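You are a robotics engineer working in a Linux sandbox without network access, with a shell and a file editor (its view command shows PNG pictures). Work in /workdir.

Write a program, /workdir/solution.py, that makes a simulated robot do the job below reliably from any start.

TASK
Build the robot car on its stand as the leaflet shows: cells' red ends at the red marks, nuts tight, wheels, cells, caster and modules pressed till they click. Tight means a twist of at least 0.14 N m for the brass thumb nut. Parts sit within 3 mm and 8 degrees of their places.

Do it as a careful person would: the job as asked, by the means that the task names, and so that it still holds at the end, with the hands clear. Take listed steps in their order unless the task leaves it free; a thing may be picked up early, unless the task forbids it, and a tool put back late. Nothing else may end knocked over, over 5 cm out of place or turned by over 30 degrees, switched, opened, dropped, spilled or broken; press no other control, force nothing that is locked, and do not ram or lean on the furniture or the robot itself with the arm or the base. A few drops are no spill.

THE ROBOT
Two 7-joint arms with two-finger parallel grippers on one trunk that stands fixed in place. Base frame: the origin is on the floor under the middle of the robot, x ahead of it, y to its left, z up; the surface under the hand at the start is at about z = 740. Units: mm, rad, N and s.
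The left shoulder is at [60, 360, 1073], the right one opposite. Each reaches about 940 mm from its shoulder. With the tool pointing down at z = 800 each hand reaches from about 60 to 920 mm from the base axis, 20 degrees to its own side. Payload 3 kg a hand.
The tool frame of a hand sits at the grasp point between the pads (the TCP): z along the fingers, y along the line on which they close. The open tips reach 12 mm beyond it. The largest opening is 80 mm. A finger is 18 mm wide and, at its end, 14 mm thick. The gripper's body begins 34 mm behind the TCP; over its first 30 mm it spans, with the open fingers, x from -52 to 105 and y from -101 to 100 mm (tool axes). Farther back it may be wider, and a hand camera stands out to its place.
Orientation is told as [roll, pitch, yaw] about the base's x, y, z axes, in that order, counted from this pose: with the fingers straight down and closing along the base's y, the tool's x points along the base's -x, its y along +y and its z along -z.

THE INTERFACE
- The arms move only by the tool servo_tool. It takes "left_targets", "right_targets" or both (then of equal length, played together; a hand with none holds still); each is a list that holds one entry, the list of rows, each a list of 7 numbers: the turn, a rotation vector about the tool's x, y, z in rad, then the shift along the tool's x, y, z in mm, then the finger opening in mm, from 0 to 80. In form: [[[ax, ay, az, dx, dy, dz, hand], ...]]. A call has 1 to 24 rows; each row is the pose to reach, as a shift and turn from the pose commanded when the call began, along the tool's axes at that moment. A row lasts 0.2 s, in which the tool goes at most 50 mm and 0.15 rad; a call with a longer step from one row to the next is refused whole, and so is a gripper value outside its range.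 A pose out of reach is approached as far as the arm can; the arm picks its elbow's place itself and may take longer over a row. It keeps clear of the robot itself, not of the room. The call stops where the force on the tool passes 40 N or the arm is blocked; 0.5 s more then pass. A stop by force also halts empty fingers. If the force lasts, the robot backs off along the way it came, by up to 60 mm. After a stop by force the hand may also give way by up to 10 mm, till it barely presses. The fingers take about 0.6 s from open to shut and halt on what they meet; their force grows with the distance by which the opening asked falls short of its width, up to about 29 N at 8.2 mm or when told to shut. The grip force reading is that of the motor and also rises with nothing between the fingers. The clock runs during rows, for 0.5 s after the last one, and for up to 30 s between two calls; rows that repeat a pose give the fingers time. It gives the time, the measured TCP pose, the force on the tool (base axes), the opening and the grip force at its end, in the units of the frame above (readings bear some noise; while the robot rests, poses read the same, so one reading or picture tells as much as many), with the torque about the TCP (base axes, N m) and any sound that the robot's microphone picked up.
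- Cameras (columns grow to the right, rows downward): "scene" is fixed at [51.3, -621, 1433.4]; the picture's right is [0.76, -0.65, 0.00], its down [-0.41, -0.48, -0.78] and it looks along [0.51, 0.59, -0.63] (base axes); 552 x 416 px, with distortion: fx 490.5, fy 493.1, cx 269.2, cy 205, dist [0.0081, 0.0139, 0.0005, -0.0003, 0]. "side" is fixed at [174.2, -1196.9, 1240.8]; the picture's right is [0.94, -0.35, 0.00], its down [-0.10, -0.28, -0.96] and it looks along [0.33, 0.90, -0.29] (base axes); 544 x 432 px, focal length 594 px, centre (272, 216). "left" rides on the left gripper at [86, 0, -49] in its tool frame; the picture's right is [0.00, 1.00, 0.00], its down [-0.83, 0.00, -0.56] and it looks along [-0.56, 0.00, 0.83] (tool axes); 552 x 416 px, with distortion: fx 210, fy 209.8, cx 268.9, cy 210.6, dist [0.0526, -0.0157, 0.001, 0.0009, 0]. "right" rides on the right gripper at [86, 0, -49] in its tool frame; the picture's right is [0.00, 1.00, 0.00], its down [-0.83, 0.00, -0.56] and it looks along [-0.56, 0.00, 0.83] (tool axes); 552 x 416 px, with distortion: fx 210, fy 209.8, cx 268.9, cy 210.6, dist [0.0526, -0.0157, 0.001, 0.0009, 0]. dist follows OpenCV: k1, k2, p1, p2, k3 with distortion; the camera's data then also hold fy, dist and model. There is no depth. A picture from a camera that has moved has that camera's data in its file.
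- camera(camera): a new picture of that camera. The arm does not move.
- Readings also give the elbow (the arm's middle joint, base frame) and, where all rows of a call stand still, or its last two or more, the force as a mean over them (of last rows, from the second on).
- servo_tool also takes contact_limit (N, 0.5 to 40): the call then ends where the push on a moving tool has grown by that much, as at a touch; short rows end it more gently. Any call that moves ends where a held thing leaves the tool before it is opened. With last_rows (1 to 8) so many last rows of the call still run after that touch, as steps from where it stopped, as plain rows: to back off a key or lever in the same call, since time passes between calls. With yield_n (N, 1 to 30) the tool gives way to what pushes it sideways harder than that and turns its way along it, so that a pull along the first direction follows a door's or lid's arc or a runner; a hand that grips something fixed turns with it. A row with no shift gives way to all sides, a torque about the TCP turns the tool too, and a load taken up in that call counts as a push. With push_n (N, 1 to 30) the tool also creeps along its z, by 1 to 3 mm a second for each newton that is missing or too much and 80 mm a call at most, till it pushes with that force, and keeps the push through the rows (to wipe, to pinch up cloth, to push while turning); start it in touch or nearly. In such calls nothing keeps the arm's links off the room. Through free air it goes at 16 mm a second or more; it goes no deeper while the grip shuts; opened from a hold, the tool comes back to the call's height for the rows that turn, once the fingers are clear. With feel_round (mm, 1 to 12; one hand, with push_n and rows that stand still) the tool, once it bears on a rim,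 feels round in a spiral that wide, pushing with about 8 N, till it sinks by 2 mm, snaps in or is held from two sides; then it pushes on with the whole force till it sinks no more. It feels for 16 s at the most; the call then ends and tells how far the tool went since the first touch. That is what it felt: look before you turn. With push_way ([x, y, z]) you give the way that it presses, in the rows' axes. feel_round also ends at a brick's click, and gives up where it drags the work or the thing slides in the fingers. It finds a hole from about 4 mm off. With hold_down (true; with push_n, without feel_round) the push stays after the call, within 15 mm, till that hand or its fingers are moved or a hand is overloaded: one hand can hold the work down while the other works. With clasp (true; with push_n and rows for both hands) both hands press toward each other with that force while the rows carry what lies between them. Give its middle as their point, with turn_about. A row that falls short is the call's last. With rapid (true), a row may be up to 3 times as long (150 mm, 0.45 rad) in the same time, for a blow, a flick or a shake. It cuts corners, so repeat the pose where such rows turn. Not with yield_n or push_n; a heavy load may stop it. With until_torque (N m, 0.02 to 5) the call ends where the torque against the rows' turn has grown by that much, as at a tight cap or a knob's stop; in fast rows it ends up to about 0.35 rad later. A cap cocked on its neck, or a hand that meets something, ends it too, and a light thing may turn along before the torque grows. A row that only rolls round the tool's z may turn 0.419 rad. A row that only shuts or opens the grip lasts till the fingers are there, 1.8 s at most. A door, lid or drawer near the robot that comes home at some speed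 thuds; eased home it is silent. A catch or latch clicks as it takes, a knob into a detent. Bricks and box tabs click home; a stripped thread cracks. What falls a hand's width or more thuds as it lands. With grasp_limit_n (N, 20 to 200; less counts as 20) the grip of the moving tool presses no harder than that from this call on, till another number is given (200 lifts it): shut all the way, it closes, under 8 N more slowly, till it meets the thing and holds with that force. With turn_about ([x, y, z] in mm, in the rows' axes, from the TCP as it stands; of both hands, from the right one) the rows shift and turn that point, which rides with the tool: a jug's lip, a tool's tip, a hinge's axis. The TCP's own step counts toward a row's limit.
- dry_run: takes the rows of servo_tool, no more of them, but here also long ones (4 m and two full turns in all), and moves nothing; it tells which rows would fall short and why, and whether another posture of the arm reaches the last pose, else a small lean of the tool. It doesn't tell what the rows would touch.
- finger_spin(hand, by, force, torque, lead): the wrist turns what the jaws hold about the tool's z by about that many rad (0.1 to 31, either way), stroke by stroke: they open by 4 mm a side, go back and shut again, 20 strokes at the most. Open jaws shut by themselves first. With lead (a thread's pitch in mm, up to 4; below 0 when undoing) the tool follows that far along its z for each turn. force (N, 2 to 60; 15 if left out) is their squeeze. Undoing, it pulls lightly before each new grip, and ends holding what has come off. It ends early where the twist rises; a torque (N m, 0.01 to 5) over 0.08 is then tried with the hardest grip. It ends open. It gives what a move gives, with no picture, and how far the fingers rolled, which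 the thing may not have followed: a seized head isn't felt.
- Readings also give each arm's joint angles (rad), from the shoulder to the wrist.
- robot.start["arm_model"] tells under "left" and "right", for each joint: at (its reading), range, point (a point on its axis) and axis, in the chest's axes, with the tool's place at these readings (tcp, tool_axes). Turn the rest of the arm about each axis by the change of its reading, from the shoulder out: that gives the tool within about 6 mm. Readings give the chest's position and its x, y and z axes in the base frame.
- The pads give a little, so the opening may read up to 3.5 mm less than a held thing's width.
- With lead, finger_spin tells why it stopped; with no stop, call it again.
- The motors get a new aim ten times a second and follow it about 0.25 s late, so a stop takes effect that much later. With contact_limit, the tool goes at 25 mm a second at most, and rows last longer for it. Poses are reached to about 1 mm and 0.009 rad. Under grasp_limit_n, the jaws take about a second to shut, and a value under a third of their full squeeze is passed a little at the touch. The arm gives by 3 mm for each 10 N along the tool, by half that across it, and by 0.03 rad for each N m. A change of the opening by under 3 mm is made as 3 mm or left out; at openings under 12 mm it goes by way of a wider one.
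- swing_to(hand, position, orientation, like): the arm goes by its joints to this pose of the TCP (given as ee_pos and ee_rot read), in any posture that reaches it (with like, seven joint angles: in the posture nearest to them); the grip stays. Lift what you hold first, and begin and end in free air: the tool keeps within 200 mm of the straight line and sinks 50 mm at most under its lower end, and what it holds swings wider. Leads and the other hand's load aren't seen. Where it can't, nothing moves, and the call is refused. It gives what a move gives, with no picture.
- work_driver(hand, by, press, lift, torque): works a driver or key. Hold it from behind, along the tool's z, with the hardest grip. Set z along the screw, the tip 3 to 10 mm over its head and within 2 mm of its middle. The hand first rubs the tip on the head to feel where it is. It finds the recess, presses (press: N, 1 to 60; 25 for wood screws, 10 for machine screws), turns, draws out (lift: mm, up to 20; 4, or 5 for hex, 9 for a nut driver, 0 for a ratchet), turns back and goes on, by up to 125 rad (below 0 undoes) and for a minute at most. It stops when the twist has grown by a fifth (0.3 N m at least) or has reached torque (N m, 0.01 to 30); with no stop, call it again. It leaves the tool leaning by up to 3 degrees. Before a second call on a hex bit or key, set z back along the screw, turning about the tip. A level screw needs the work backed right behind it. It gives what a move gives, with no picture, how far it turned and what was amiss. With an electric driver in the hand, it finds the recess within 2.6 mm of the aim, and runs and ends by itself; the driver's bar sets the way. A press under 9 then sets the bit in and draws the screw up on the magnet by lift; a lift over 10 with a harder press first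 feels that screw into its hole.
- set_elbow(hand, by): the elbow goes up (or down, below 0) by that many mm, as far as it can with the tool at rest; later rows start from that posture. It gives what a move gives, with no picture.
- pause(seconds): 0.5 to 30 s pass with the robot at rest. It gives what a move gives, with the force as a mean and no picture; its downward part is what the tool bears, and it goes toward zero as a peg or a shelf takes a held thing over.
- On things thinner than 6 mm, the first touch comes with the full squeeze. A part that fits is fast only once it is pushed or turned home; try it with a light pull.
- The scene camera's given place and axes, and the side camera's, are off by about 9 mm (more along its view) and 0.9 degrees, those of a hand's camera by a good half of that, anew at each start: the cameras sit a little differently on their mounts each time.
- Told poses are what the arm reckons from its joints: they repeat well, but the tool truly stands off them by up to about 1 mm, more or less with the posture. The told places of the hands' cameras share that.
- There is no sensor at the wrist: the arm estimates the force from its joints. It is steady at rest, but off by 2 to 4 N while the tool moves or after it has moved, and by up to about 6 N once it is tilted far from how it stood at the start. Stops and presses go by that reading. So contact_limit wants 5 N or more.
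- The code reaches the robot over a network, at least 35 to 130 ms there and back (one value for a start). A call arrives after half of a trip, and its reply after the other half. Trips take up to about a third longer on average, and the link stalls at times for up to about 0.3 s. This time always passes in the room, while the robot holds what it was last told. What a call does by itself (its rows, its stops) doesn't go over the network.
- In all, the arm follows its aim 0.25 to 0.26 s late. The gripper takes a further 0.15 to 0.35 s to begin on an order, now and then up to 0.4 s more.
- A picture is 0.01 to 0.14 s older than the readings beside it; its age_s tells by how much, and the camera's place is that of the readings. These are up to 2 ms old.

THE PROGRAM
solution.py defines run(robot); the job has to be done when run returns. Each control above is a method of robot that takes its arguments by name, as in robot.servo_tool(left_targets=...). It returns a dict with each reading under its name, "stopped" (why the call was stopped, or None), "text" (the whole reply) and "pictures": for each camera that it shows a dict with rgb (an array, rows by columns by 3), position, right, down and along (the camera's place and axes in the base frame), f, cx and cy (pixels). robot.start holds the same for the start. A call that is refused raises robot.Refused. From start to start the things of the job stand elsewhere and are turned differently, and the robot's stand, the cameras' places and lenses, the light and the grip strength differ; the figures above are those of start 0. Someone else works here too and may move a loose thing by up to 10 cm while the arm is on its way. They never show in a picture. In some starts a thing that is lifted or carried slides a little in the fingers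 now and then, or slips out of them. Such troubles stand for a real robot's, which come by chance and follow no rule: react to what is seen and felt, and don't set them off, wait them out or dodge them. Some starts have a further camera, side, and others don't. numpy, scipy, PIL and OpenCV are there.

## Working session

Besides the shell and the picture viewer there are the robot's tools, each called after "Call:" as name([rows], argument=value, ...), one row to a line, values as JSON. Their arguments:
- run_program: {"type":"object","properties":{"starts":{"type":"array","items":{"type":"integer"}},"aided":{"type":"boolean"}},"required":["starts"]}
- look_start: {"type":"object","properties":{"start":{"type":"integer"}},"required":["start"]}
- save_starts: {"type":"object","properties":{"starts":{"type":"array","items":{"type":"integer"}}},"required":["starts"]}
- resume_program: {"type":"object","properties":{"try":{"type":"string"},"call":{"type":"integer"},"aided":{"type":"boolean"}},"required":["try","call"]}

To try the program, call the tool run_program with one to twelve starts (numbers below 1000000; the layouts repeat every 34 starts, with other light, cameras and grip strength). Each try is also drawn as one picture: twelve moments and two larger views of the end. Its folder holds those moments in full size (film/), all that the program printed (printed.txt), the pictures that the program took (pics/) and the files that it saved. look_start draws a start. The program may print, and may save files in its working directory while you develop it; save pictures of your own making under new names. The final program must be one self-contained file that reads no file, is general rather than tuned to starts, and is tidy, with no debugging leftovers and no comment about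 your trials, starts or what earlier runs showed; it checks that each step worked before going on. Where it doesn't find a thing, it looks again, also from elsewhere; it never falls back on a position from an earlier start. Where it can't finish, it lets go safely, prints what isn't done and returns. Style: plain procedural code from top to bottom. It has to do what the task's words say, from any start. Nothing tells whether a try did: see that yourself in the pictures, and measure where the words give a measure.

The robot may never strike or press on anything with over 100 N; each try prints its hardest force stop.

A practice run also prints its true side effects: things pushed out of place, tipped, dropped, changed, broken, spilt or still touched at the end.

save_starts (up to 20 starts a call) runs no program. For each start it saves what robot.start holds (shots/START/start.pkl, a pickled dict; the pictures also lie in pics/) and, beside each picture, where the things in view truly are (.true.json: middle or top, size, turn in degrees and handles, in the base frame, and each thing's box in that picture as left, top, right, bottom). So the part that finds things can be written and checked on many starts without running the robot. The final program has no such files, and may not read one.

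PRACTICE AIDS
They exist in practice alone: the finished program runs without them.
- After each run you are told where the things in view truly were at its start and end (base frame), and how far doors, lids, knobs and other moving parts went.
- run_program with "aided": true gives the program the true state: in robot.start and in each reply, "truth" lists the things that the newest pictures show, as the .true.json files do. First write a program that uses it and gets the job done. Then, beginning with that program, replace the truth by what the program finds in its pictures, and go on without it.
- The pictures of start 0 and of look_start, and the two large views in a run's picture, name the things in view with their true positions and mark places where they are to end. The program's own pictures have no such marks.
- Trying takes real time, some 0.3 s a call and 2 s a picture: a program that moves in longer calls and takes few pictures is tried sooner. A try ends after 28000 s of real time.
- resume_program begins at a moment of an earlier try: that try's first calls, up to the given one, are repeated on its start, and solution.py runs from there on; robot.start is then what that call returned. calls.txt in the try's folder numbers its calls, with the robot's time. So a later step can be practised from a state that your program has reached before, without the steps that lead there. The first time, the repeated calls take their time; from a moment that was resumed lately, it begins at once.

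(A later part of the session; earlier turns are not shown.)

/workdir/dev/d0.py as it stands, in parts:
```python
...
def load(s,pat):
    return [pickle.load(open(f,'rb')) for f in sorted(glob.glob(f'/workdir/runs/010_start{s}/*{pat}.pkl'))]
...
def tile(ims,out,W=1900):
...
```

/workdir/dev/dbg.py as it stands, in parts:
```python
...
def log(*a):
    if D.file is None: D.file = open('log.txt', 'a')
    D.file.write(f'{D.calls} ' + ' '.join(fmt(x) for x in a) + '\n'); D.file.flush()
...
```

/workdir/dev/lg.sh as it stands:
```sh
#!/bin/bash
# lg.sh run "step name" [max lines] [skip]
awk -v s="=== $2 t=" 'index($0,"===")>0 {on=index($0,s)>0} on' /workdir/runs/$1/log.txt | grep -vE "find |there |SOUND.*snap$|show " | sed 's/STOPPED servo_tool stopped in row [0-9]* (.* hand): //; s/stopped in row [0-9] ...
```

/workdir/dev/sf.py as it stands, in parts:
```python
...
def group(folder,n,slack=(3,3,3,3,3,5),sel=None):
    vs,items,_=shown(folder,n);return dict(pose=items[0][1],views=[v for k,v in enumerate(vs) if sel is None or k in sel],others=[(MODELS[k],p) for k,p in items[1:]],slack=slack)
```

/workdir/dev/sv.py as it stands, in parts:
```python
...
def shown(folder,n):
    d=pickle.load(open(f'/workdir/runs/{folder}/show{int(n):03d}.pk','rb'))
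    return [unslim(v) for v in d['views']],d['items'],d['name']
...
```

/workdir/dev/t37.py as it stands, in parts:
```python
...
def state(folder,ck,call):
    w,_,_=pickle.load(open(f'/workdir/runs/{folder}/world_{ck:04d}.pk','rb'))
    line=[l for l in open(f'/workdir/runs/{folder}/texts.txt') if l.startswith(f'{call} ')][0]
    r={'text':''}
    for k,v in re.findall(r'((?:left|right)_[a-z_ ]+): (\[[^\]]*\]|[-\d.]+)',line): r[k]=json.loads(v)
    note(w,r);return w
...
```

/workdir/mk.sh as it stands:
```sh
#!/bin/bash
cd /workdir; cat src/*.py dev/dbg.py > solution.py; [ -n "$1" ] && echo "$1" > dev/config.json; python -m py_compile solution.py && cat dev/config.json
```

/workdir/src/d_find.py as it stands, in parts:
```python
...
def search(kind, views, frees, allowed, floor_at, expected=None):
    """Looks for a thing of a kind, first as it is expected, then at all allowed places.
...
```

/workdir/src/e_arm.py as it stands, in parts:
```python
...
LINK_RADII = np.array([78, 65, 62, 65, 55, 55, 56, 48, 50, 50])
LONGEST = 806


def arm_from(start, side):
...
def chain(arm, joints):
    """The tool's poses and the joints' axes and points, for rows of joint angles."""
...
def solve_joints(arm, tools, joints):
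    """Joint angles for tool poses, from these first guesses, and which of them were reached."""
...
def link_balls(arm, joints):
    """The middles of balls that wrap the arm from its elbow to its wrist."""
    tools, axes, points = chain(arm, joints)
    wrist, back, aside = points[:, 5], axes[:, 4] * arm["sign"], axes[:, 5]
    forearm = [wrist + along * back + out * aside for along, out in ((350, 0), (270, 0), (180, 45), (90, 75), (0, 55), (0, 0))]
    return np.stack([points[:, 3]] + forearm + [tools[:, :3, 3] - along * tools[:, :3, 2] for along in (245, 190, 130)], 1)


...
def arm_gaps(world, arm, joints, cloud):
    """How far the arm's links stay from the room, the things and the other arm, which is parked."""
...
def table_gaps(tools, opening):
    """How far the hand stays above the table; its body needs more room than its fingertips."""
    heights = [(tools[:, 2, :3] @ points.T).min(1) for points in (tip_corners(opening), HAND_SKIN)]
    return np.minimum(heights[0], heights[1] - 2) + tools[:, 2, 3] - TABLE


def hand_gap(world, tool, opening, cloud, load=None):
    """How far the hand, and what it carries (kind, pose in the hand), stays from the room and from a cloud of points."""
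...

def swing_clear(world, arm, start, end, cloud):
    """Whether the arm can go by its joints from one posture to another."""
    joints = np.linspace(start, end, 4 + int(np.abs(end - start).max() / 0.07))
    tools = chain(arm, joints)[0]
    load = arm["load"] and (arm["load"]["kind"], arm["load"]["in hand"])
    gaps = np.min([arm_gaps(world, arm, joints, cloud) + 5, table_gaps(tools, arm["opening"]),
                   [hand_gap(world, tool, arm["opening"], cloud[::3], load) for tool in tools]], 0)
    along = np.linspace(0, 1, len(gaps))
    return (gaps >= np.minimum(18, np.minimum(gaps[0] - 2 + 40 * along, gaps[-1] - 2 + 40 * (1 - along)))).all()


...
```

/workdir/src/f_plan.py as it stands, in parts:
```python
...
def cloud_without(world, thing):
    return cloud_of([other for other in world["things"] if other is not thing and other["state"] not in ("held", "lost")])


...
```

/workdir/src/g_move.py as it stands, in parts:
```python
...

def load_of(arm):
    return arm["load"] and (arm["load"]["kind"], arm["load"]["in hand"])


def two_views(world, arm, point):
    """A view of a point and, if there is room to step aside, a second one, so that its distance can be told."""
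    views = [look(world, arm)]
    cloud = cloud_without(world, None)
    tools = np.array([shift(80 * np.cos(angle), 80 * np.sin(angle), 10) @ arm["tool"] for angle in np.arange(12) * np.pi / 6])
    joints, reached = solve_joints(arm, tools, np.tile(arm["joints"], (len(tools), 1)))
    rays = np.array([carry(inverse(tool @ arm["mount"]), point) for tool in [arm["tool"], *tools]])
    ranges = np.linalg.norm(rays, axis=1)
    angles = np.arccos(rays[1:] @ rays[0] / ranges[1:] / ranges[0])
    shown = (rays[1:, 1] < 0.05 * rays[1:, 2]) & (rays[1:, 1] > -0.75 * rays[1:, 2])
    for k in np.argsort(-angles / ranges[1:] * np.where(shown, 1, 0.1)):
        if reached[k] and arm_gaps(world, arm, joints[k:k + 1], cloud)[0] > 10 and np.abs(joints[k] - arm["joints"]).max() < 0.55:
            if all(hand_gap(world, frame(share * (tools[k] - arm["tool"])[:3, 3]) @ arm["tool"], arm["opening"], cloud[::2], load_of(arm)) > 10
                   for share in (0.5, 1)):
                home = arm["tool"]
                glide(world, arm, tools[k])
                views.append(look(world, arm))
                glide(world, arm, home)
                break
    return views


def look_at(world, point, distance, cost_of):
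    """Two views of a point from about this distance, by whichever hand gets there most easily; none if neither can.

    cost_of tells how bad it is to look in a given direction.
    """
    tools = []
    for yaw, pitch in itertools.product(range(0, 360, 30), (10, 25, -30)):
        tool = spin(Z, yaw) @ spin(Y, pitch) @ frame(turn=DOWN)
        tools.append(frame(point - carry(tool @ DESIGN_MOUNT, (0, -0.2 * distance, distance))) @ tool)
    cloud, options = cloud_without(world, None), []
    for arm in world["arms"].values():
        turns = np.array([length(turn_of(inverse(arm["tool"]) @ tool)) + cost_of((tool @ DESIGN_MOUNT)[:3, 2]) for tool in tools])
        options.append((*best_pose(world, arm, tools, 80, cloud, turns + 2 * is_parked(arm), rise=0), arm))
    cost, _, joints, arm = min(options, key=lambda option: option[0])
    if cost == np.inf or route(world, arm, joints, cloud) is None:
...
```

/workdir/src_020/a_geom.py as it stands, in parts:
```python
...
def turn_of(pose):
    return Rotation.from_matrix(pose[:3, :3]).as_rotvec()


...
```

```bash
cd /workdir; export OMP_NUM_THREADS=1 OPENBLAS_NUM_THREADS=1; ./mk.sh '{"final_look":1}'; cat dev/d0.py; dev/lg.sh 021_start45 "left wheel" 30; ls runs/021_start45/world_*; cd dev; cat > t45.py <<'E'
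from t37 import *
w=state('021_start45',297,321)
arm=w['arms']['right'];print(arm['joints'].round(2).tolist(),arm['parked'].round(2).tolist(),arm['tool'],arm['opening'],arm['range'].round(2).tolist())
print([(t['kind'],t['state'],t['pose'][:3,3]) for t in w['things']])
E
python t45.py
```

```text
{"final_look":1}
import sys,glob,pickle,time,json
for f in sorted(glob.glob('/workdir/src/*.py')): exec(compile(open(f).read(),f,'exec'))
LOG=[]
def log(*a): LOG.append(a)
np.set_printoptions(precision=2,suppress=True,linewidth=170)
N=frame((86,0,-49),Rotation.from_matrix(np.array([[0,1,0],[-.8268,0,-.5625],[-.5625,0,.8268]]).T).as_matrix())
def load(s,pat):
    return [pickle.load(open(f,'rb')) for f in sorted(glob.glob(f'/workdir/runs/010_start{s}/*{pat}.pkl'))]
def truth(s): return json.load(open(f'/workdir/shots/{s%34}/pics/000_scene.true.json'))['things']
from scipy.spatial.transform import Rotation as Rot
MOUNTS=pickle.load(open('/workdir/dev/mounts.pkl','rb'))
def V(s,pat): return [dict(view_of(p,frame(*p['tool']),MOUNTS[s,p['hand']],p['gap']),p=p) for p in load(s,pat)]
def tile(ims,out,W=1900):
    rows=[];cur=[]
    for i in ims:
        if cur and sum(c.shape[1] for c in cur)+i.shape[1]>W: rows.append(cur);cur=[]
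        cur.append(i)
    rows.append(cur);R=[]
    W=max(sum(c.shape[1] for c in r) for r in rows)
    for r in rows:
        h=max(c.shape[0] for c in r);a=np.zeros((h,W,3),np.uint8);x=0
        for c in r: a[:c.shape[0],x:x+c.shape[1]]=c;x+=c.shape[1]
        R.append(a)
    cv2.imwrite('/workdir/v/'+out+'.png',np.vstack(R))
def overlay(v,things,z=4,margin=10,win=None,text=None,lines=True):
    lens=v['lens'];items=items_in(v,*things[0],things[1:])
    if win is None: win=window_of(lens,carry(items[0][1],corners_of(items[0][0])),margin)
    img=v['rgb'][win[1]:win[3],win[0]:win[2]]
    if not img.size: return np.zeros((10,10,3),np.uint8)
    img=(255*(np.clip(cv2.resize(img,None,fx=z,fy=z,interpolation=cv2.INTER_CUBIC),0,255)/255)**0.7).astype(np.uint8)
    ys,xs=np.mgrid[:img.shape[0],:img.shape[1]]
    uv=np.stack([(xs+0.5+0.5)/z-0.5+win[0],(ys+0.5+0.5)/z-0.5+win[1]],-1)
    fl=cv2.undistortPoints(uv.reshape(-1,1,2),lens['matrix'],lens['dist']).reshape(1,*xs.shape,2)
    M=lens['matrix'].copy();M[:2,2]=(M[:2,2]-win[:2]+0.5)*z-0.5;M[0,0]*=z;M[1,1]*=z
    L=dict(matrix=M,dist=lens['dist'],rays=np.stack([fl[...,0],fl[...,1],np.ones(fl.shape[:3])]).astype(np.float32),size=np.array(xs.shape[::-1]))
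    lab=draw(L,items,np.r_[0,0,L['size']],1)['label'][0]
    e=np.zeros(lab.shape,bool);e[1:]|=lab[1:]!=lab[:-1];e[:,1:]|=lab[:,1:]!=lab[:,:-1]
    if lines: img[e]=(img[e]*0.35+np.array([0,255,60])*0.65).astype(np.uint8)
    img=img[::-1,::-1,::-1].copy()
    if text: cv2.putText(img,text,(2,11),0,.38,(0,0,0),3);cv2.putText(img,text,(2,11),0,.38,(0,255,255),1)
    return img
def mkworld(s):
    st=pickle.load(open(f'/workdir/shots/{s}/start.pkl','rb'));arms={h:arm_from(st,h) for h in('left','right')}
    th=[{'kind':k,'pose':T,'state':'fixed' if k=='chassis' else 'loose'} for k,T in pickle.load(open(f'/workdir/dev/things{s}.pkl','rb'))]
    th.append({'kind':'board','pose':th[1]['pose'].copy(),'state':'fixed'})
    w={'arms':arms,'things':th,'car':th[0],'leaflet':pickle.load(open(f'/workdir/dev/leaf{s}.pkl','rb'))}
    w['board']=th[-1]
    th[1]['pose']=settled({},'deck',th[1]['pose']);th[-1]['pose']=th[1]['pose'].copy()
    for t in th[:-1]: t['pose']=settled(w,t['kind'],t['pose'])
    for h,a in arms.items():
        a['opening']=80.;a['tool']=frame((330,330*a['sign'],1080),np.diag([-1.,1,-1]));a['joints']=solve_joints(a,a['tool'][None],a['at'][None])[0][0]
    return w
297 === left wheel t=447 cpu=70 real=675
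297 PLAN set right  lean 27>-63 w 57.7 cost 3 (586.1 -338.3 740.0) (423.5 190.1 769.0)
303 found [0 -1.4 0.4 | 0 0.2 0.0]
305 hover [0.1 -1.3 0.5 | -0.2 0 0.0]
307 down [0 -0.2 -0.4 | -0.4 0 0] (0.9 0.1 1.4)
308 shut 57.10 57.70 [0.2 -0.3 -0.3 | -0.2 0 0.0] (1.2 0.3 1.5)
310 first 0.48 [1.6 -0.9 -1.2 | 0.2 0.2 -0.1]
315 load 0.80 px 0.98 [-0.4 0.4 0.1 | 0.2 0.1 -0.1] tight 0.67 [0 -0.1 -0.5 | 0.3 -0.5 -0.2]
317 set (-0.1 -0.3 0.1) (-0.2 3.6 -1.3)
321 laid [423.4 189.8 769.0 | 52.1 -90.9 -90.8]
321 rests [420.8 188.9 767.7 | 49.3 -83.8 -95.8] loose True
321 PLAN fit left  lean -7>0 w 57.7 cost 3 (420.8 188.9 767.7) (708.9 -15.1 777.9)
321 SETBACK no clear way for the arm
321 PLAN fit right  lean 7>-0 w 57.7 cost 4 (420.8 188.9 767.7) (708.9 -15.1 777.9)
322 SETBACK no clear way for the arm
322 PLAN fit left  lean 3>10 w 57.7 cost 6 (420.8 188.9 767.7) (708.9 -15.1 777.9)
322 SETBACK no clear way for the arm
322 PLAN fit left  lean -3>-10 w 57.7 cost 7 (420.8 188.9 767.7) (708.9 -15.1 777.9)
322 SETBACK no clear way for the arm
322 PLAN fit left  lean 13>20 w 57.7 cost 8 (420.8 188.9 767.7) (708.9 -15.1 777.9)
322 SETBACK no clear way for the arm
322 PLAN fit left  lean -13>-20 w 57.7 cost 8 (420.8 188.9 767.7) (708.9 -15.1 777.9)
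322 SETBACK no clear way for the arm
322 PLAN fit left  lean -7>0 w 57.7 cost 9 (420.8 188.9 767.7) (708.9 -15.1 777.9)
322 SETBACK no clear way for the arm
322 PLAN fit right  lean 7>-0 w 57.7 cost 10 (420.8 188.9 767.7) (708.9 -15.1 777.9)
322 SETBACK no clear way for the arm
322 PLAN fit left  lean 3>10 w 57.7 cost 12 (420.8 188.9 767.7) (708.9 -15.1 777.9)
322 SETBACK no clear way for the arm
322 PLAN fit left  lean -3>-10 w 57.7 cost 13 (420.8 188.9 767.7) (708.9 -15.1 777.9)
runs/021_start45/world_0031.pk
runs/021_start45/world_0082.pk
runs/021_start45/world_0125.pk
runs/021_start45/world_0169.pk
runs/021_start45/world_0214.pk
runs/021_start45/world_0253.pk
runs/021_start45/world_0297.pk
runs/021_start45/world_0322.pkTraceback (most recent call last):
  File "/workdir/dev/t45.py", line 2, in <module>
    w=state('021_start45',297,321)
  File "/workdir/dev/t37.py", line 8, in state
    note(w,r);return w
    ~~~~^^^^^
  File "/workdir/src/g_move.py", line 21, in note
    turn = Rotation.from_euler("xyz", reply[side + "_ee_rot"]).as_matrix() @ DOWN
                                      ~~~~~^^^^^^^^^^^^^^^^^^
KeyError: 'left_ee_rot'
```

```bash
cd /workdir/dev; export OMP_NUM_THREADS=1 OPENBLAS_NUM_THREADS=1; cat > t45.py <<'E'
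from t37 import *
w,_,_=pickle.load(open('/workdir/runs/021_start45/world_0322.pk','rb'))
arm=w['arms']['right'];print(arm['joints'].round(2).tolist(),arm['parked'].round(2).tolist(),arm['tool'],arm['opening'],arm['range'].round(2).tolist())
cloud=cloud_without(w,None)
def gaps(a,b):
    joints=np.linspace(a,b,10);tools=chain(arm,joints)[0]
    print(tools[:,:3,3].T.round(),arm_gaps(w,arm,joints,cloud).round(),table_gaps(tools,arm['opening']).round(),[round(hand_gap(w,t,arm['opening'],cloud[::3])) for t in tools],sep='\n')
gaps(arm['joints'],arm['parked'])
for height, inward in ((880, 0), (940, 0.1), (1000, 0.3), (1080, 0.5)):
    tools = chain(arm, np.array([arm['joints'], arm['parked']]))[0]
    tools[:, :2, 3] += inward * ((400, 200 * arm["sign"]) - tools[:, :2, 3])
    tools[:, 2, 3] = np.maximum(tools[:, 2, 3], height)
    raised, reached = solve_joints(arm, tools, np.array([arm['joints'], arm['parked']]))
    print(height,reached,raised[0])
print(link_balls(arm,arm['joints'][None])[0], w['arms']['left']['parked balls'])
E
python t45.py
```

```text
[1.28, 0.88, -0.03, 1.53, -1.08, 1.36, -0.74] [0.08, -0.94, 0.03, 2.82, 0.02, 1.26, 0.09] [[  0.39  -0.51   0.77 411.2 ]
 [ -0.23  -0.86  -0.45 197.2 ]
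 [  0.89   0.    -0.45 830.5 ]
 [  0.     0.     0.     1.  ]] 79.9 [[-2.86, -1.73, -2.86, 0.1, -2.86, -0.58, -3.65], [2.86, 1.73, 2.86, 3.04, 2.86, 3.12, 2.08]]
[[ 411.  458.  487.  498.  492.  472.  441.  404.  365.  330.]
 [ 198.  132.   57.  -20.  -96. -165. -224. -271. -306. -330.]
 [ 831.  892.  948.  995. 1034. 1063. 1081. 1090. 1089. 1080.]]
[ 37. -26. -44.  49. 122. 122. 122. 122. 122. 122.]
[ 63. 130. 184. 228. 265. 294. 315. 327. 331. 328.]
[20, 20, 20, 20, 20, 20, 20, 20, 20, 20]
880 [ True  True] [ 1.28  0.78 -0.02  1.57 -1.07  1.39 -0.79]
940 [ True  True] [ 1.27  0.57 -0.03  1.77 -1.08  1.38 -0.8 ]
1000 [ True  True] [ 1.24  0.27 -0.04  2.07 -1.11  1.35 -0.81]
1080 [ True  True] [ 1.21 -0.06 -0.07  2.29 -1.14  1.37 -0.92]
[[ 146.37  -77.05 1211.28]
 [ 170.91    3.22 1241.47]
 [ 188.29   54.1  1182.23]
 [ 179.17   89.64 1088.54]
 [ 179.6   132.41 1003.86]
 [ 211.9   199.29  949.24]
 [ 246.95  225.81  982.3 ]
 [ 222.69  309.07  941.36]
 [ 264.96  284.06  916.6 ]
 [ 311.08  256.78  889.59]] [[-146.71  376.28 1325.2 ]
 [ -89.63  369.54 1393.49]
 [ -13.76  362.4  1369.16]
 [  75.82  399.16 1341.79]
 [ 163.99  420.99 1314.41]
 [ 247.48  393.04 1287.04]
 [ 242.32  338.28 1287.04]
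 [ 330.    330.   1324.99]
 [ 330.    330.   1269.99]
 [ 330.    330.   1209.99]
 [ 330.    280.   1130.  ]
 [ 330.    380.   1130.  ]
 [ 280.    330.   1140.  ]]
```

```bash
cd /workdir; export OMP_NUM_THREADS=1 OPENBLAS_NUM_THREADS=1; python - <<'E'
p='src/e_arm.py';s=open(p).read()
a=s.index('def swing_clear(');
s=s[:a]+'''def load_of(arm):
    return arm["load"] and (arm["load"]["kind"], arm["load"]["in hand"])


def posture_gaps(world, arm, joints, cloud):
    """How far the arm, the hand and its load stay from everything, for rows of joint angles."""
    tools = chain(arm, joints)[0]
    return np.min([arm_gaps(world, arm, joints, cloud) + 5, table_gaps(tools, arm["opening"]),
                   [hand_gap(world, tool, arm["opening"], cloud[::3], load_of(arm)) for tool in tools]], 0)


def swing_clear(world, arm, start, end, cloud):
    """Whether the arm can go by its joints from one posture to another."""
    gaps = posture_gaps(world, arm, np.linspace(start, end, 4 + int(np.abs(end - start).max() / 0.07)), cloud)
    along = np.linspace(0, 1, len(gaps))
    return (gaps >= np.minimum(18, np.minimum(gaps[0] - 2 + 40 * along, gaps[-1] - 2 + 40 * (1 - along)))).all()


def ways_between(world, arm, start, end, cloud):
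    """Postures to go by on the way to another: none, then raised ones, then any that are clear."""
    yield []
    rises = []
    for height, inward in ((880, 0), (940, 0.1), (1000, 0.3), (1080, 0.5)):
        tools = chain(arm, np.array([start, end]))[0]
        tools[:, :2, 3] += inward * ((400, 200 * arm["sign"]) - tools[:, :2, 3])
        tools[:, 2, 3] = np.maximum(tools[:, 2, 3], height)
        raised, reached = solve_joints(arm, tools, np.array([start, end]))
        if reached.all():
            rises.append(raised)
            yield from ([raised[0]], [raised[1]], list(raised))
    yield from ([first, READY, last] for first, last in rises)
    random = np.random.default_rng(0)
    for count in (1, 2) * 60:
        shares = np.sort(random.uniform(0, 1, (count, 1)), 0)
        way = np.clip(random.normal(start + shares * (end - start), 0.3), arm["range"][0] + 0.2, arm["range"][1] - 0.2)
        if posture_gaps(world, arm, way, cloud).min() > 19:
            yield list(way)


def route(world, arm, end, cloud):
    """Postures by which the arm can swing to a posture, or None."""
    for way in ways_between(world, arm, arm["joints"], end, cloud):
        if all(swing_clear(world, arm, a, b, cloud) for a, b in zip([arm["joints"]] + way, way + [end])):
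            return way + [end]
    return None
'''
s=s.replace("LONGEST = 806\n","LONGEST = 806\nREADY = np.array([0.3, -0.1, 0, 2.2, 0, 1.0, -0.4])\n")
open(p,'w').write(s)
p='src/g_move.py';s=open(p).read()
s=s.replace('''def load_of(arm):
    return arm["load"] and (arm["load"]["kind"], arm["load"]["in hand"])


''','')
open(p,'w').write(s)
E
cd dev; cat > t45.py <<'E'
from t37 import *
w,_,_=pickle.load(open('/workdir/runs/021_start45/world_0322.pk','rb'))
arm=w['arms']['right'];cloud=cloud_without(w,None)
t=time.time();print(route(w,arm,arm['parked'],cloud),time.time()-t)
n=0;ok=0
for way in ways_between(w,arm,arm['joints'],arm['parked'],cloud):
    n+=1;ok+=all(swing_clear(w, arm, a, b, cloud) for a, b in zip([arm["joints"]] + way, way + [arm['parked']]))
print(n,ok,time.time()-t)
E
python t45.py
```

```text
[array([ 0.3 , -0.05,  0.11,  2.64, -0.47,  1.62,  0.14]), array([ 0.65, -1.31,  0.39,  2.68, -0.06,  1.39,  0.05]), array([ 0.08, -0.94,  0.03,  2.82,  0.02,  1.26,  0.09])] 0.2900848388671875
109 8 1.7124383449554443
```

```bash
cd /workdir; sed -i 's/for count in (1, 2) \* 60:/for count in (1, 2) * 120:/' src/e_arm.py; dev/lg.sh 021_start37 "left motor" 40; echo; dev/lg.sh 021_start44 "left motor" 50;  for s in 34 36 37 39 41 43 44 45 46 47; do echo $s $(grep -E "^[0-9]+ check" runs/021_start$s/log.txt | awk '{print $3"/"$5"/"$6"/"$9"/"$11}' | tr -d '[]' | tr '\n' ' '); done
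```

```text
172 === left motor t=270 cpu=46 real=432
172 PLAN fit left  lean -0>-0 w 19 cost 7 (534.5 460.9 751.0) (687.2 70.7 777.8)
179 base 0.75 [0.7 -0.5 -0.8 | 0.1 -0.1 0.2] (676.2 30.8 765.8)
186 found [0.7 0.3 -0.2 | 0.2 -0.2 -2.1]
188 hover [0.8 0.2 -0.6 | 0.4 -0.7 -2.1]
190 down [-0.3 -0.2 0.2 | -0.3 0 -0.2] (-3.0 -1.0 1.4)
191 shut 18.20 19 [-0.3 -0.2 0.3 | -0.3 0 -0.2] (-2.9 -1.0 1.4)
193 first 0.72 [-0.6 0.1 1.3 | 0.6 -0.9 -0.4]
197 load 0.62 px 0.74 [-0.4 -0.3 0.2 | -0.5 0.3 0.4] tight 0.67 [0 -0.3 0.4 | 0.2 0.5 0.1]
199 load 0.57 px 7.25 [1.3 -0.4 2.7 | -0.3 -9.3 0.1] tight 0.56 [1.5 -0.4 3.0 | -0.4 -9.6 -0.1]
199 base 0.73 [0.2 0 0.1 | 0 0 0.0] (676.4 30.8 766.0)
202 aim [0.2 -0.6 -0.7 | -0.1 0 0.3] (-1.9 -0.1 -0.8)
203 in (-0.5 0.1 8.6) (-3.2 -0.3 0.4)
213 base 0.74 [0.4 -0.1 0.1 | -0.1 0.1 -1.1] (676.8 30.7 766.1)
213 check 0.52 [0 0.2 2.5 | -2.4 0 0.6] 2.97
213 DONE left motor

280 === left motor t=453 cpu=73 real=680
280 PLAN fit left  lean -0>-0 w 19 cost 7 (567.8 372.7 751.0) (688.1 20 777.9)
287 base 0.77 [-0.8 0.1 0 | 0 0.2 -0.1] (675.2 -19.2 766.6)
294 found [-1.3 0.2 -0.4 | 0.1 -0.2 -0.3]
296 hover [-1.3 0.2 -0.3 | 0.3 -0.4 -0.3]
298 down [0.6 0.1 0 | 0 0.2 0.3] (-0.9 -1.7 1.3)
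299 shut 18.10 19 [0.2 -0.1 -0.2 | 0 0.2 0.3] (-0.3 -1.9 2.2)
301 first 0.71 [0.6 -0.1 -0.1 | -0.7 0.1 0.2]
302 the held thing left the tool
302 SETBACK it slipped out of the fingers
309 PLAN set right  lean 32>-49 w 63.8 cost 12 (557.6 -144.0 751.0) (431.1 90 750.5)
318 found [0.7 -0.4 0 | 0 0 -0.4]
320 hover [0.6 -0.5 0.2 | -0.1 -0.1 -0.5]
322 down [0.2 0.1 0.1 | 0 -0.2 -0.2] (-0.2 0.2 -1.8)
323 shut 63.30 63.80 [0.3 0.2 0.2 | 0 -0.2 -0.2] (-0.2 0.1 -1.6)
325 first 0.54 [-0.2 0 0.3 | 0.1 -0.5 0.1]
330 load 0.60 px 0.86 [0.1 0 0.2 | 0 1.1 0.2] tight 0.59 [0 0 0.4 | 0.1 0.5 0.3]
332 set (0.3 0.1 0.4) (0.3 0.9 1.1)
336 laid [431.4 90.2 750.9 | 75.5 -76.3 -65.0]
336 rests [429.5 89.7 749.4 | 68.9 -69.9 -69.9] loose True
336 PLAN set left  lean -49>35 w 63.8 cost 9 (429.5 89.7 749.4) (423.9 93.5 751.6)
345 found [-0.2 -0.8 -1.4 | 0 -0.3 0.0]
347 hover [-0.3 -1.0 -1.4 | -0.2 -0.6 0.0]
349 down [1.0 0.2 -0.9 | 0.3 0.1 -0.2] (-1.5 -1.7 3.1)
350 shut 63.60 63.80 [1.0 0.2 -0.9 | 0.3 0.1 -0.2] (-1.3 -1.7 2.5)
352 first 0.44 [-1.3 0.2 0.6 | 0.2 -0.4 1.5]
356 load 0.60 px 0.65 [0.3 0.2 -0.3 | 0.8 1.0 0] tight 0.63 [0 0.2 -0.3 | 0.5 0.4 0.8]
358 set (-0.2 -0.1 0.8) (0.6 0.1 1.4)
362 laid [423.7 93.4 751.0 | 0 0 -119.9]
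362 rests [424.2 93.2 751.0 | 0 0 -121.8] loose True
362 PLAN fit right  lean 0>0 w 19 cost 7 (424.2 93.2 751.0) (687.4 20.1 777.8)
372 base 0.76 [-0.3 0.4 -0.8 | 0 -0.2 0.1] (674.9 -18.8 765.9)
379 found [0.7 0 -0.9 | 0.2 -0.5 2.7]
381 hover [0.7 -0.2 -0.7 | -0.1 -0.7 2.6]
383 down [0.1 0.3 -0.1 | -0.2 0.3 0.0] (-1.4 0.6 0.0)
384 shut 18.10 19 [0.2 0.2 -0.1 | -0.2 0.3 0.0] (-1.3 0.5 0.1)
386 first 0.79 [-0.2 -0.1 0.2 | 0.3 -0.4 -0.1]
390 load 0.81 px 0.57 [0 0 0.3 | 0.2 -0.7 0.2] tight 0.80 [0 -0.1 0.3 | 0.3 -0.9 0.2]
392 load 0.73 px 0.84 [-0.2 0 0.5 | 0.3 -1.3 0.3] tight 0.75 [0 -0.1 0.2 | 0.5 -1.0 0.2]
392 base 0.76 [0.1 0 0.2 | 0 0 0] (675.0 -18.8 766.1)
394 aim [-0.1 0.1 0.3 | -0.1 -0.1 -0.2] (-0.5 0.8 -2.1)
395 in (0 0 3.6) (1.4 1.1 -0.1)
405 base 0.78 [0.2 0 -0.1 | 0 0 0] (675.2 -18.8 766.0)
405 check 0.71 [0.3 0.2 -0.7 | 0.1 -2.1 0] 1.98
405 DONE left motor
34 0.63/-0.0/-0.6/-3.1/2.55 0.74/0.2/-0.3/1.9/1.64 0.78/-0.1/0.9/0.1/2.17
36 0.70/-0.3/0.0/-3.3/2.19 0.74/0.6/0.3/1.8/1.72 0.80/0.4/0.4/0.1/0.95
37 0.52/0.2/2.5/-0.0/2.97 0.73/0.0/0.5/1.3/1.40
39 0.75/0.6/-0.1/-2.3/1.76 0.76/0.3/0.2/1.7/1.33 0.80/-0.3/0.1/0.4/1.25
41 0.69/0.4/-0.5/-3.2/2.51 0.70/0.2/-0.2/2.0/1.43
43 0.72/0.2/-1.3/-1.0/2.05 0.73/0.2/0.6/1.8/1.79 0.86/-0.4/1.0/-0.2/1.67
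44 0.71/0.2/-0.7/-2.1/1.98 0.59/0.9/1.9/4.5/4.78 0.56/0.5/2.2/4.6/4.93 0.75/0.7/0.6/2.0/1.98
45 0.77/0.0/-0.8/-2.2/2.08 0.76/0.3/-0.0/0.9/1.04
46 0.79/0.1/-1.0/-2.5/2.53 0.74/0.2/0.2/1.4/1.24 0.80/0.1/0.3/0.2/0.99
47 0.71/0.0/-0.3/-0.6/0.79 0.73/-0.2/0.2/2.1/1.59 0.84/-0.2/0.2/0.5/1.46
```

```bash
cd /workdir; for s in 41 46 34; do echo "--- $s"; dev/lg.sh 021_start$s "left wheel" 80 | sed -n '/aim/,$p' | head -16; dev/lg.sh 021_start$s "right wheel" 80 | grep -E "base|aim|^[0-9]+ in |press|eased|DONE|SETB" | head -14; done
```

```text
--- 41
337 aim [0 0.1 0.1 | -0.2 -0.1 0.1] (0.4 -3.2 -0.5)
338 in (-0.3 0.3 0) (-0.1 -0.6 -0.9)
339   press 5 (1.6 -2.9 0.1) (1.6 5.1 -0.8) 56.90
340   press 9 (1.2 -3.0 0.3) (5.2 8.9 0.9) 56.90
341   press 13 (1.9 -3.9 0.5) (6.3 13.2 1.6) 56.90
342   press 17 (1.8 -4.6 0.2) (9.1 17.3 2.3) 56.90
343   eased (0 -2.4 0.0) (10.1 1.9 -1.2)
347 DONE left wheel
385 base 0.27 [-0.3 0.6 0.8 | 0 0 0.8] (674.8 31.6 766.7)
406 base 0.38 [-1.3 0.3 -1.1 | 0 0.1 0.5] (673.5 31.9 765.6)
409 aim [-0.1 -0.9 -0.4 | 0 0.1 0.2] (2.4 -2.7 -0.5)
410 in (0.4 -6.6 0.5) (0.8 -3.8 0.9)
411   press 5 (-0.5 0.9 0.2) (1.3 -6.0 0.5) 56.90
412   press 9 (-0.4 1.9 0.1) (2.9 -8.6 0.7) 56.90
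413   press 13 (-0.4 2.5 0.7) (3.0 -13.6 0.4) 56.90
414   press 17 (-0.6 2.9 0.4) (1.5 -16.1 1.1) 56.90
415   press 21 (-0.4 3.7 1.3) (1.5 -20.6 1.8) 56.90
416   press 25 (-0.5 4.2 0.9) (2.0 -23.7 3.2) 56.90
417   press 30 (-0.8 5.8 1.0) (3.9 -29.0 2.7) 56.90
418   eased (2.6 3.4 -4.3) (1.3 -2.5 1.0)
420   press 5 (-0.1 -0.1 0.0) (-0.4 -5.4 2.0) 56.90
421   press 9 (-0.1 -0.1 0.2) (0.4 -9.1 2.2) 56.90
--- 46
460 aim [-0.1 0.5 -0.5 | 0.4 0.2 -0.2] (0.9 0.3 -0.5)
461 in (-0.4 0.6 0.2) (1.4 3.2 1.5)
462   press 5 (0.3 -1.0 0.1) (1.9 4.7 1.7) 56.90
463   press 9 (1.4 -4.2 -0.5) (3.7 7.2 0.4) 56.90
464   press 13 (1.3 -5.2 -0.3) (6.1 13.2 -1.6) 56.90
465   press 17 (1.4 -6.1 0.2) (9.7 17.0 -0.7) 56.90
466   eased (-0.5 -2.9 0.3) (8.7 2.3 0.2)
470 DONE left wheel
479 base 0.70 [-0.1 1.8 -1.5 | 0.4 0 -0.1] (675.3 -18.5 765.1)
502 base 0.72 [0.2 -0.2 0.8 | -0.2 0.1 0.0] (675.5 -18.7 765.9)
505 aim [-0.1 0 -0.6 | 0.1 0.1 0.2] (-0.3 -0.5 -0.4)
506 in (0.7 -1.2 0) (-1.1 -2.4 -0.2)
507   press 5 (-0.2 0.5 -0.1) (-0.2 -4.7 -0.1) 56.90
508   press 9 (0.3 0.7 -0.2) (-2.6 -9.1 0.6) 56.90
509   press 13 (0.4 0.8 0.1) (-3.2 -12.5 -0.3) 56.90
510   press 17 (0.4 1.0 0.0) (-3.4 -16.9 1.1) 56.90
511   press 21 (-0.2 2.0 0.1) (-3.2 -20.3 -0.1) 56.90
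512   eased (-0.9 1.5 -0.1) (0.2 -0.5 -0.8)
516 DONE right wheel
--- 34
348 aim [-0.2 -0.7 -0.6 | 0.2 -0.2 -0.1] (-2.9 0.6 -0.7)
349 in (-0.7 0.9 0.7) (0 2.7 1.4)
350   press 5 (0.5 -0.9 0.2) (0.7 5.6 0.2) 56.70
351   press 9 (0.4 -1.0 0.4) (2.2 8.1 0.6) 56.70
352   press 13 (0.3 -1.2 0.6) (4.2 11.1 0.1) 56.70
353   press 17 (0.1 -1.6 1.5) (9.8 17.8 0.2) 56.70
354   press 21 (0.7 -2.4 1.5) (10.2 20.8 0.8) 56.70
355   eased (0.6 -1.9 0.3) (1.9 2.2 4.2)
359 DONE left wheel
395 base 0.66 [0.2 -0.8 0.9 | 0.1 -0.1 -0.4] (675.7 -20.9 767.0)
416 base 0.65 [0 0 -0.1 | 0 0 0.0] (675.6 -20.9 767.0)
419 aim [0.1 0.1 -0.4 | -0.2 -0.2 -0.4] (-2.5 1.6 -1.8)
420 in (0 0.6 0) (-2.7 -1.3 -0.5)
421   press 5 (0.7 1.3 0.1) (-1.4 -4.8 0.1) 56.70
422   press 9 (1.1 2.1 -0.1) (1.3 -8.4 0.4) 56.70
423   press 13 (1.1 2.4 0.0) (1.1 -13.0 0.9) 56.70
424   press 17 (0.9 2.5 0.2) (3.9 -17.1 1.9) 56.70
425   press 21 (1.0 3.4 0.3) (5.4 -20.7 2.9) 56.70
426   eased (-1.0 1.0 0.2) (3.6 -0.9 0.4)
430 DONE right wheel
```

```bash
cd /workdir; python - <<'E'
import re,glob,collections
R=collections.defaultdict(list)
for f in sorted(glob.glob('runs/021_start*/log.txt')):
    name=None;last=None
    for l in open(f):
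        m=re.search(r'=== (.*) t=',l)
        if m:name=m.group(1)
        if '  press' in l: last=l.split('press')[1].strip()
        if 'eased' in l and last: R[name].append((f[14:16],last.rsplit(' ',1)[0].replace('-0.0','0'),l.split('eased')[1].strip().replace('-0.0','0')));last=None
for k in ('caster','servo','controller','radio','driver','sonar'):
    print(k)
    for r in R[k][:6]: print('  ',*r)
E
```

```text
caster
   34 17 (0.1 0.0 -0.9) (-1.5 1.1 18.4) (-0.6 0.7 0.2) (1.3 -0.4 -0.2)
   36 17 (0.4 0.2 -1.4) (-4.2 -2.8 17.7) (-0.1 -0.7 -1.2) (-0.3 -0.5 0.6)
   37 21 (0.3 -0.3 -1.6) (-3.0 2.1 21.9) (-1.0 1.3 0.7) (0.9 -0.8 1.0)
   39 21 (0.0 -0.3 -1.4) (-1.7 0.0 21.5) (-1.3 0.8 -0.8) (1.9 -4.9 0.7)
   41 21 (0.0 -0.2 -4.5) (0.4 -2.3 18.2) (-0.8 1.1 -4.3) (1.0 -1.7 0.2)
   43 17 (0.0 0.0 -1.6) (-2.3 0.7 17.8) (-0.5 -0.2 -1.3) (0.0 1.0 0.8)
servo
   34 21 (0.1 0.2 -1.4) (-4.9 3.4 19.7) (-0.4 0.1 -1.4) (0.8 0.9 2.1)
   36 17 (0.1 -0.2 -1.3) (-1.9 0.1 16.6) (0.0 0.0 -1.2) (2.3 -3.7 0.9)
   39 21 (0.7 0.1 -2.8) (-6.0 3.0 20.0) (0.0 1.0 -2.6) (1.7 -3.6 1.4)
   43 17 (0.5 -0.4 -1.5) (-6.6 0.1 18.5) (-0.6 0.3 -1.4) (2.7 -3.5 1.3)
   46 25 (0.6 0.1 -2.2) (-3.3 5.4 24.5) (-0.1 0.1 -2.1) (-0.1 0.9 1.3)
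   47 21 (-0.1 0.1 -1.7) (-4.7 3.0 20.9) (-0.3 0.3 -1.3) (0.7 -0.4 0.4)
controller
   34 17 (-0.1 0.4 -1.0) (-6.0 0.6 16.3) (-0.5 -0.1 -0.9) (-0.8 3.0 0.9)
   36 21 (0.3 -0.1 -1.2) (-4.2 2.3 20.4) (-0.9 0.1 -1.1) (1.7 -3.2 -1.0)
   39 17 (0.1 0.2 -1.6) (-1.3 -2.1 16.2) (-0.2 -0.1 -1.5) (4.1 -0.1 1.3)
   43 17 (0.1 0.1 -1.0) (-4.8 2.4 17.1) (-0.2 0.3 -0.9) (3.0 -1.4 1.5)
   46 21 (0.6 0.3 -5.9) (1.8 -1.2 20.9) (0.5 0.3 -5.9) (8.2 2.4 1.6)
   47 17 (0.4 0.0 -1.3) (-0.3 -2.9 16.4) (0.2 0.0 -1.3) (5.2 0.1 -0.4)
radio
   34 17 (0.0 0.1 -1.1) (-10.2 -3.6 17.7) (-0.3 -0.1 -1.1) (-3.3 0.8 2.0)
   36 21 (0.5 -0.1 -1.3) (-0.5 4.0 21.4) (0.2 0.8 -1.2) (5.2 -0.5 1.8)
   39 25 (0.2 -0.2 -1.5) (-7.3 2.0 25.1) (-0.9 1.0 -1.3) (-0.2 -3.0 2.4)
   43 21 (0.4 -0.3 -1.1) (-3.3 0.8 20.4) (-0.5 0.6 -1.1) (4.1 -1.6 1.3)
   46 21 (0.2 0.3 -1.4) (-3.4 -2.0 21.1) (-0.5 -0.4 -0.8) (2.2 2.4 0.7)
   47 21 (0.2 -0.3 -1.0) (-4.4 0.9 20.7) (-0.7 0.9 -0.7) (2.6 -2.3 1.0)
driver
   34 21 (-0.1 0.1 -1.6) (-8.5 0.1 20.4) (-0.3 0.5 -1.5) (-2.8 -3.9 -0.1)
   36 17 (0.9 0.2 -1.7) (-4.5 -1.8 16.2) (0.0 -0.2 -1.9) (-0.9 0.0 1.1)
   46 21 (0.3 0.3 -1.2) (-4.3 -0.7 20.7) (-0.6 -0.2 -1.1) (1.3 2.4 2.0)
sonar
   34 30 (3.0 0.1 -5.0) (8.9 -1.5 29.2) (-5.4 1.3 -0.8) (0.8 -1.2 3.1)
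   34 30 (2.4 -0.3 -1.6) (-0.5 2.1 28.8) (-2.8 0.3 1.0) (-4.0 -1.9 1.6)
   34 30 (1.8 0.0 -22.0) (-0.6 3.5 29.7) (-3.2 0.6 -19.6) (-2.6 -0.3 1.8)
   34 30 (0.9 -0.6 -0.4) (-1.9 5.7 29.3) (-5.1 -1.3 1.7) (-2.7 -0.8 1.0)
   34 21 (0.2 0.3 -2.6) (-7.6 2.2 21.1) (0.1 1.0 -1.6) (-3.4 -0.3 -0.1)
   36 17 (0.1 -0.2 -1.5) (-3.4 1.1 15.7) (-0.1 0.8 -1.5) (1.3 -1.6 0.7)
```

```bash
cd /workdir; export OMP_NUM_THREADS=1 OPENBLAS_NUM_THREADS=1; awk '/=== deck/{on=1} on' runs/021_start44/log.txt | grep -v "SOUND.*snap$" | head -48 | cut -c1-150; cat dev/sv.py; tail -3 runs/021_start44/log.txt
```

```text
767 === deck t=1194 cpu=149 real=1557
767 PLAN fit left  lean -0>0 w 58 cost 3 (732.4 165.2 758.0) (674.3 -20.5 788.6)
776 base 0.70 [1.3 -0.8 1.3 | 0.2 0.0 -1.1] (675.5 -21.3 767.1)
782 find deck 0.81
782 found [-0.4 -2.2 -0.4 | -0.2 0.7 1.4]
784 there 0.83 1.00
784 hover [-0.4 -2.2 -0.1 | -0.1 0.5 1.4]
784 show 78
786 down [0.5 -0.2 -0.1 | -0.1 -0.0 -0.0] (0.3 -0.5 0.6)
787 shut 57.30 58 [0.3 -0.3 0.1 | 0.3 -0.0 0.0] (0.0 -0.6 0.8)
789 first 0.72 [0.3 0.1 -0.3 | 0.0 0.2 0.3]
789 show 79
791 STOPPED swing_to stopped (left hand): the held thing left the tool; the commanded pose is now the measured one
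791 SETBACK it slipped out of the fingers
803 change 0.15 [675.7 -21.1 789.4 | -3.8 1.2 -0.7]
803 show 80
809 find deck 0.14
809 show 81
815 find deck 0.30
815 show 82
821 find deck 0.13
821 show 83
827 find deck 0.14
827 show 84
833 find deck 0.14
833 show 85
839 find deck 0.02
839 show 86
845 find deck 0.02
845 show 87
851 find deck 0.51
851 among 0.00
851 show 88
860 find deck 0.37
860 among 0.00
860 show 89
868 find deck 0.31
868 among 0.00
868 show 90
874 find deck 0.35
874 among 0.05
874 show 91
880 find deck 0.45
880 show 92
888 find deck 0.38
888 show 93
896 find deck 0.02
896 show 94
# sv.py folder n[:views] ... [-z zoom] [-m margin] [-raw]
from d0 import *
def unslim(v):
    M,dist=v['lens'];lens=lens_of({'f':M[0,0],'fy':M[1,1],'cx':M[0,2],'cy':M[1,2],'dist':dist,'rgb':v['rgb']})
    hand=[(MODELS[k] if k else finger_models(round(v['opening'],1)),p) for k,p in v['hand']]
    free=np.ones(v['rgb'].shape[:2],bool);free[int(project(lens,carry(v['hand'][0][1],(18,0,-37)))[0,1]):]=False
    return {'lens':lens,'rgb':v['rgb'].astype(np.float32),'camera':v['camera'],'hand':hand,'open':free,'opening':v['opening']}
def shown(folder,n):
    d=pickle.load(open(f'/workdir/runs/{folder}/show{int(n):03d}.pk','rb'))
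    return [unslim(v) for v in d['views']],d['items'],d['name']
if __name__=='__main__':
    a=sys.argv[2:];z=3;m=14;raw=False;ims=[]
    if '-z' in a: i=a.index('-z');z=int(a[i+1]);del a[i:i+2]
    if '-m' in a: i=a.index('-m');m=int(a[i+1]);del a[i:i+2]
    if '-raw' in a: a.remove('-raw');raw=True
    for x in a:
        folder=sys.argv[1]
        if '/' in x: folder,x=x.split('/')
        n,_,sel=x.partition(':');vs,items,name=shown(folder,n)
        for k,v in enumerate(vs):
            if sel and str(k) not in sel: continue
            ims.append(overlay(v,[(MODELS[kk],p) for kk,p in items],z,m,text=f'{n}:{k} {name}',lines=not raw))
    tile(ims,'s',1500)
2534 === end t=6265 cpu=3030 real=8710
2549 show 334
2551 END t=6294 cpu=3031 real=8738
```

```bash
cd /workdir/dev; export OMP_NUM_THREADS=1 OPENBLAS_NUM_THREADS=1; cat > t46.py <<'E'
from sv import *
ims=[]
for n,k in ((80,0),(80,2),(81,0),(81,1),(88,0),(89,0)):
    vs,items,_=shown('021_start44',n);ims.append(vs[k]['rgb'][::-1,::-1,::-1].astype(np.uint8)[60:])
    if k==0: print(n,items[0][1][:3,3],np.degrees(turn_of(items[0][1])))
tile(ims,'s',1700)
E
python t46.py
```

```text
80 [675.67 -21.13 789.4 ] [-3.84  1.24 -0.7 ]
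81 [675.67 -21.13 789.4 ] [-3.84  1.24 -0.7 ]
88 [608.87 230.84 758.  ] [ 0.    0.   94.42]
89 [608.87 230.84 758.  ] [ 0.    0.   94.42]
```

View /workdir/v/s.png

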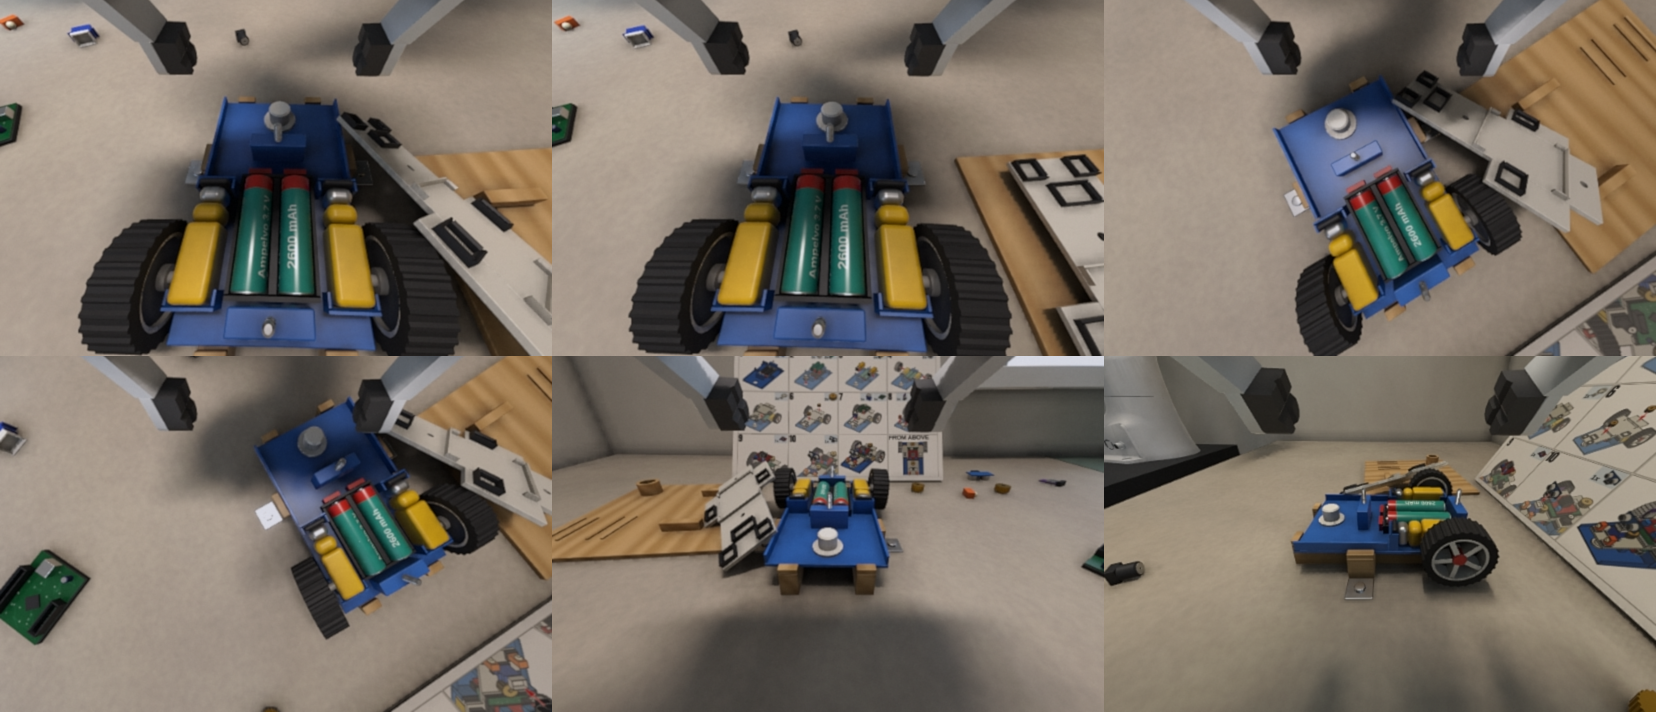

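```bash
cd /workdir; for f in runs/0{17,18,19,20,21}_start*/log.txt; do awk -v f=$f '/===/{n=$3" "$4} /PLAN/{p++} /slipped out/{s=s" ["n" pick "p"]"} /has been moved|not where it was/{m++} END{print substr(f,6,11), "picks",p, "moved",m+0, s}' $f; done 2>/dev/null | cut -c1-200; grep -n "left the tool" -B0 runs/021_start4[34]/texts.txt | cut -c1-100
```

```text
019_start1/ picks  moved 0 
020_start35 picks 59 moved 1  [deck t=602 pick 13]
020_start38 picks 41 moved 0 
020_start40 picks 58 moved 9  [left cell pick 2] [left cell pick 10] [servo t=3240 pick 29]
020_start42 picks 36 moved 2 
020_start48 picks 31 moved 0 
020_start50 picks 37 moved 2 
021_start34 picks 33 moved 0 
021_start36 picks 29 moved 0 
021_start37 picks 17 moved 0  [left wheel pick 14]
021_start39 picks 35 moved 1  [radio t=1301 pick 19]
021_start41 picks 21 moved 1 
021_start43 picks 37 moved 0  [deck t=654 pick 11]
021_start44 picks 21 moved 11  [left cell pick 4] [left motor pick 8] [right motor pick 12] [deck t=1194 pick 21]
021_start45 picks 19 moved 1 
021_start46 picks 34 moved 1  [left cell pick 3] [left cell pick 4] [left cell pick 5] [radio t=1426 pick 21]
021_start47 picks 39 moved 1 
runs/021_start43/texts.txt:462:462 swing_to real=1.8 pics=[] {'hand': 'left'} 't: 681.0\nleft_ee_pos
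--
runs/021_start44/texts.txt:150:150 servo_tool real=1.3 pics=[] {} "t: 250.0\nleft_ee_pos: [657.0, 24
--
runs/021_start44/texts.txt:302:302 servo_tool real=1.5 pics=[] {} "t: 480.1\nleft_ee_pos: [571.9, 37
--
runs/021_start44/texts.txt:436:436 servo_tool real=1.6 pics=[] {} "t: 688.9\nleft_ee_pos: [557.4, 45
--
runs/021_start44/texts.txt:791:791 swing_to real=1.7 pics=[] {'hand': 'left'} 't: 1229.7\nleft_ee_po
```

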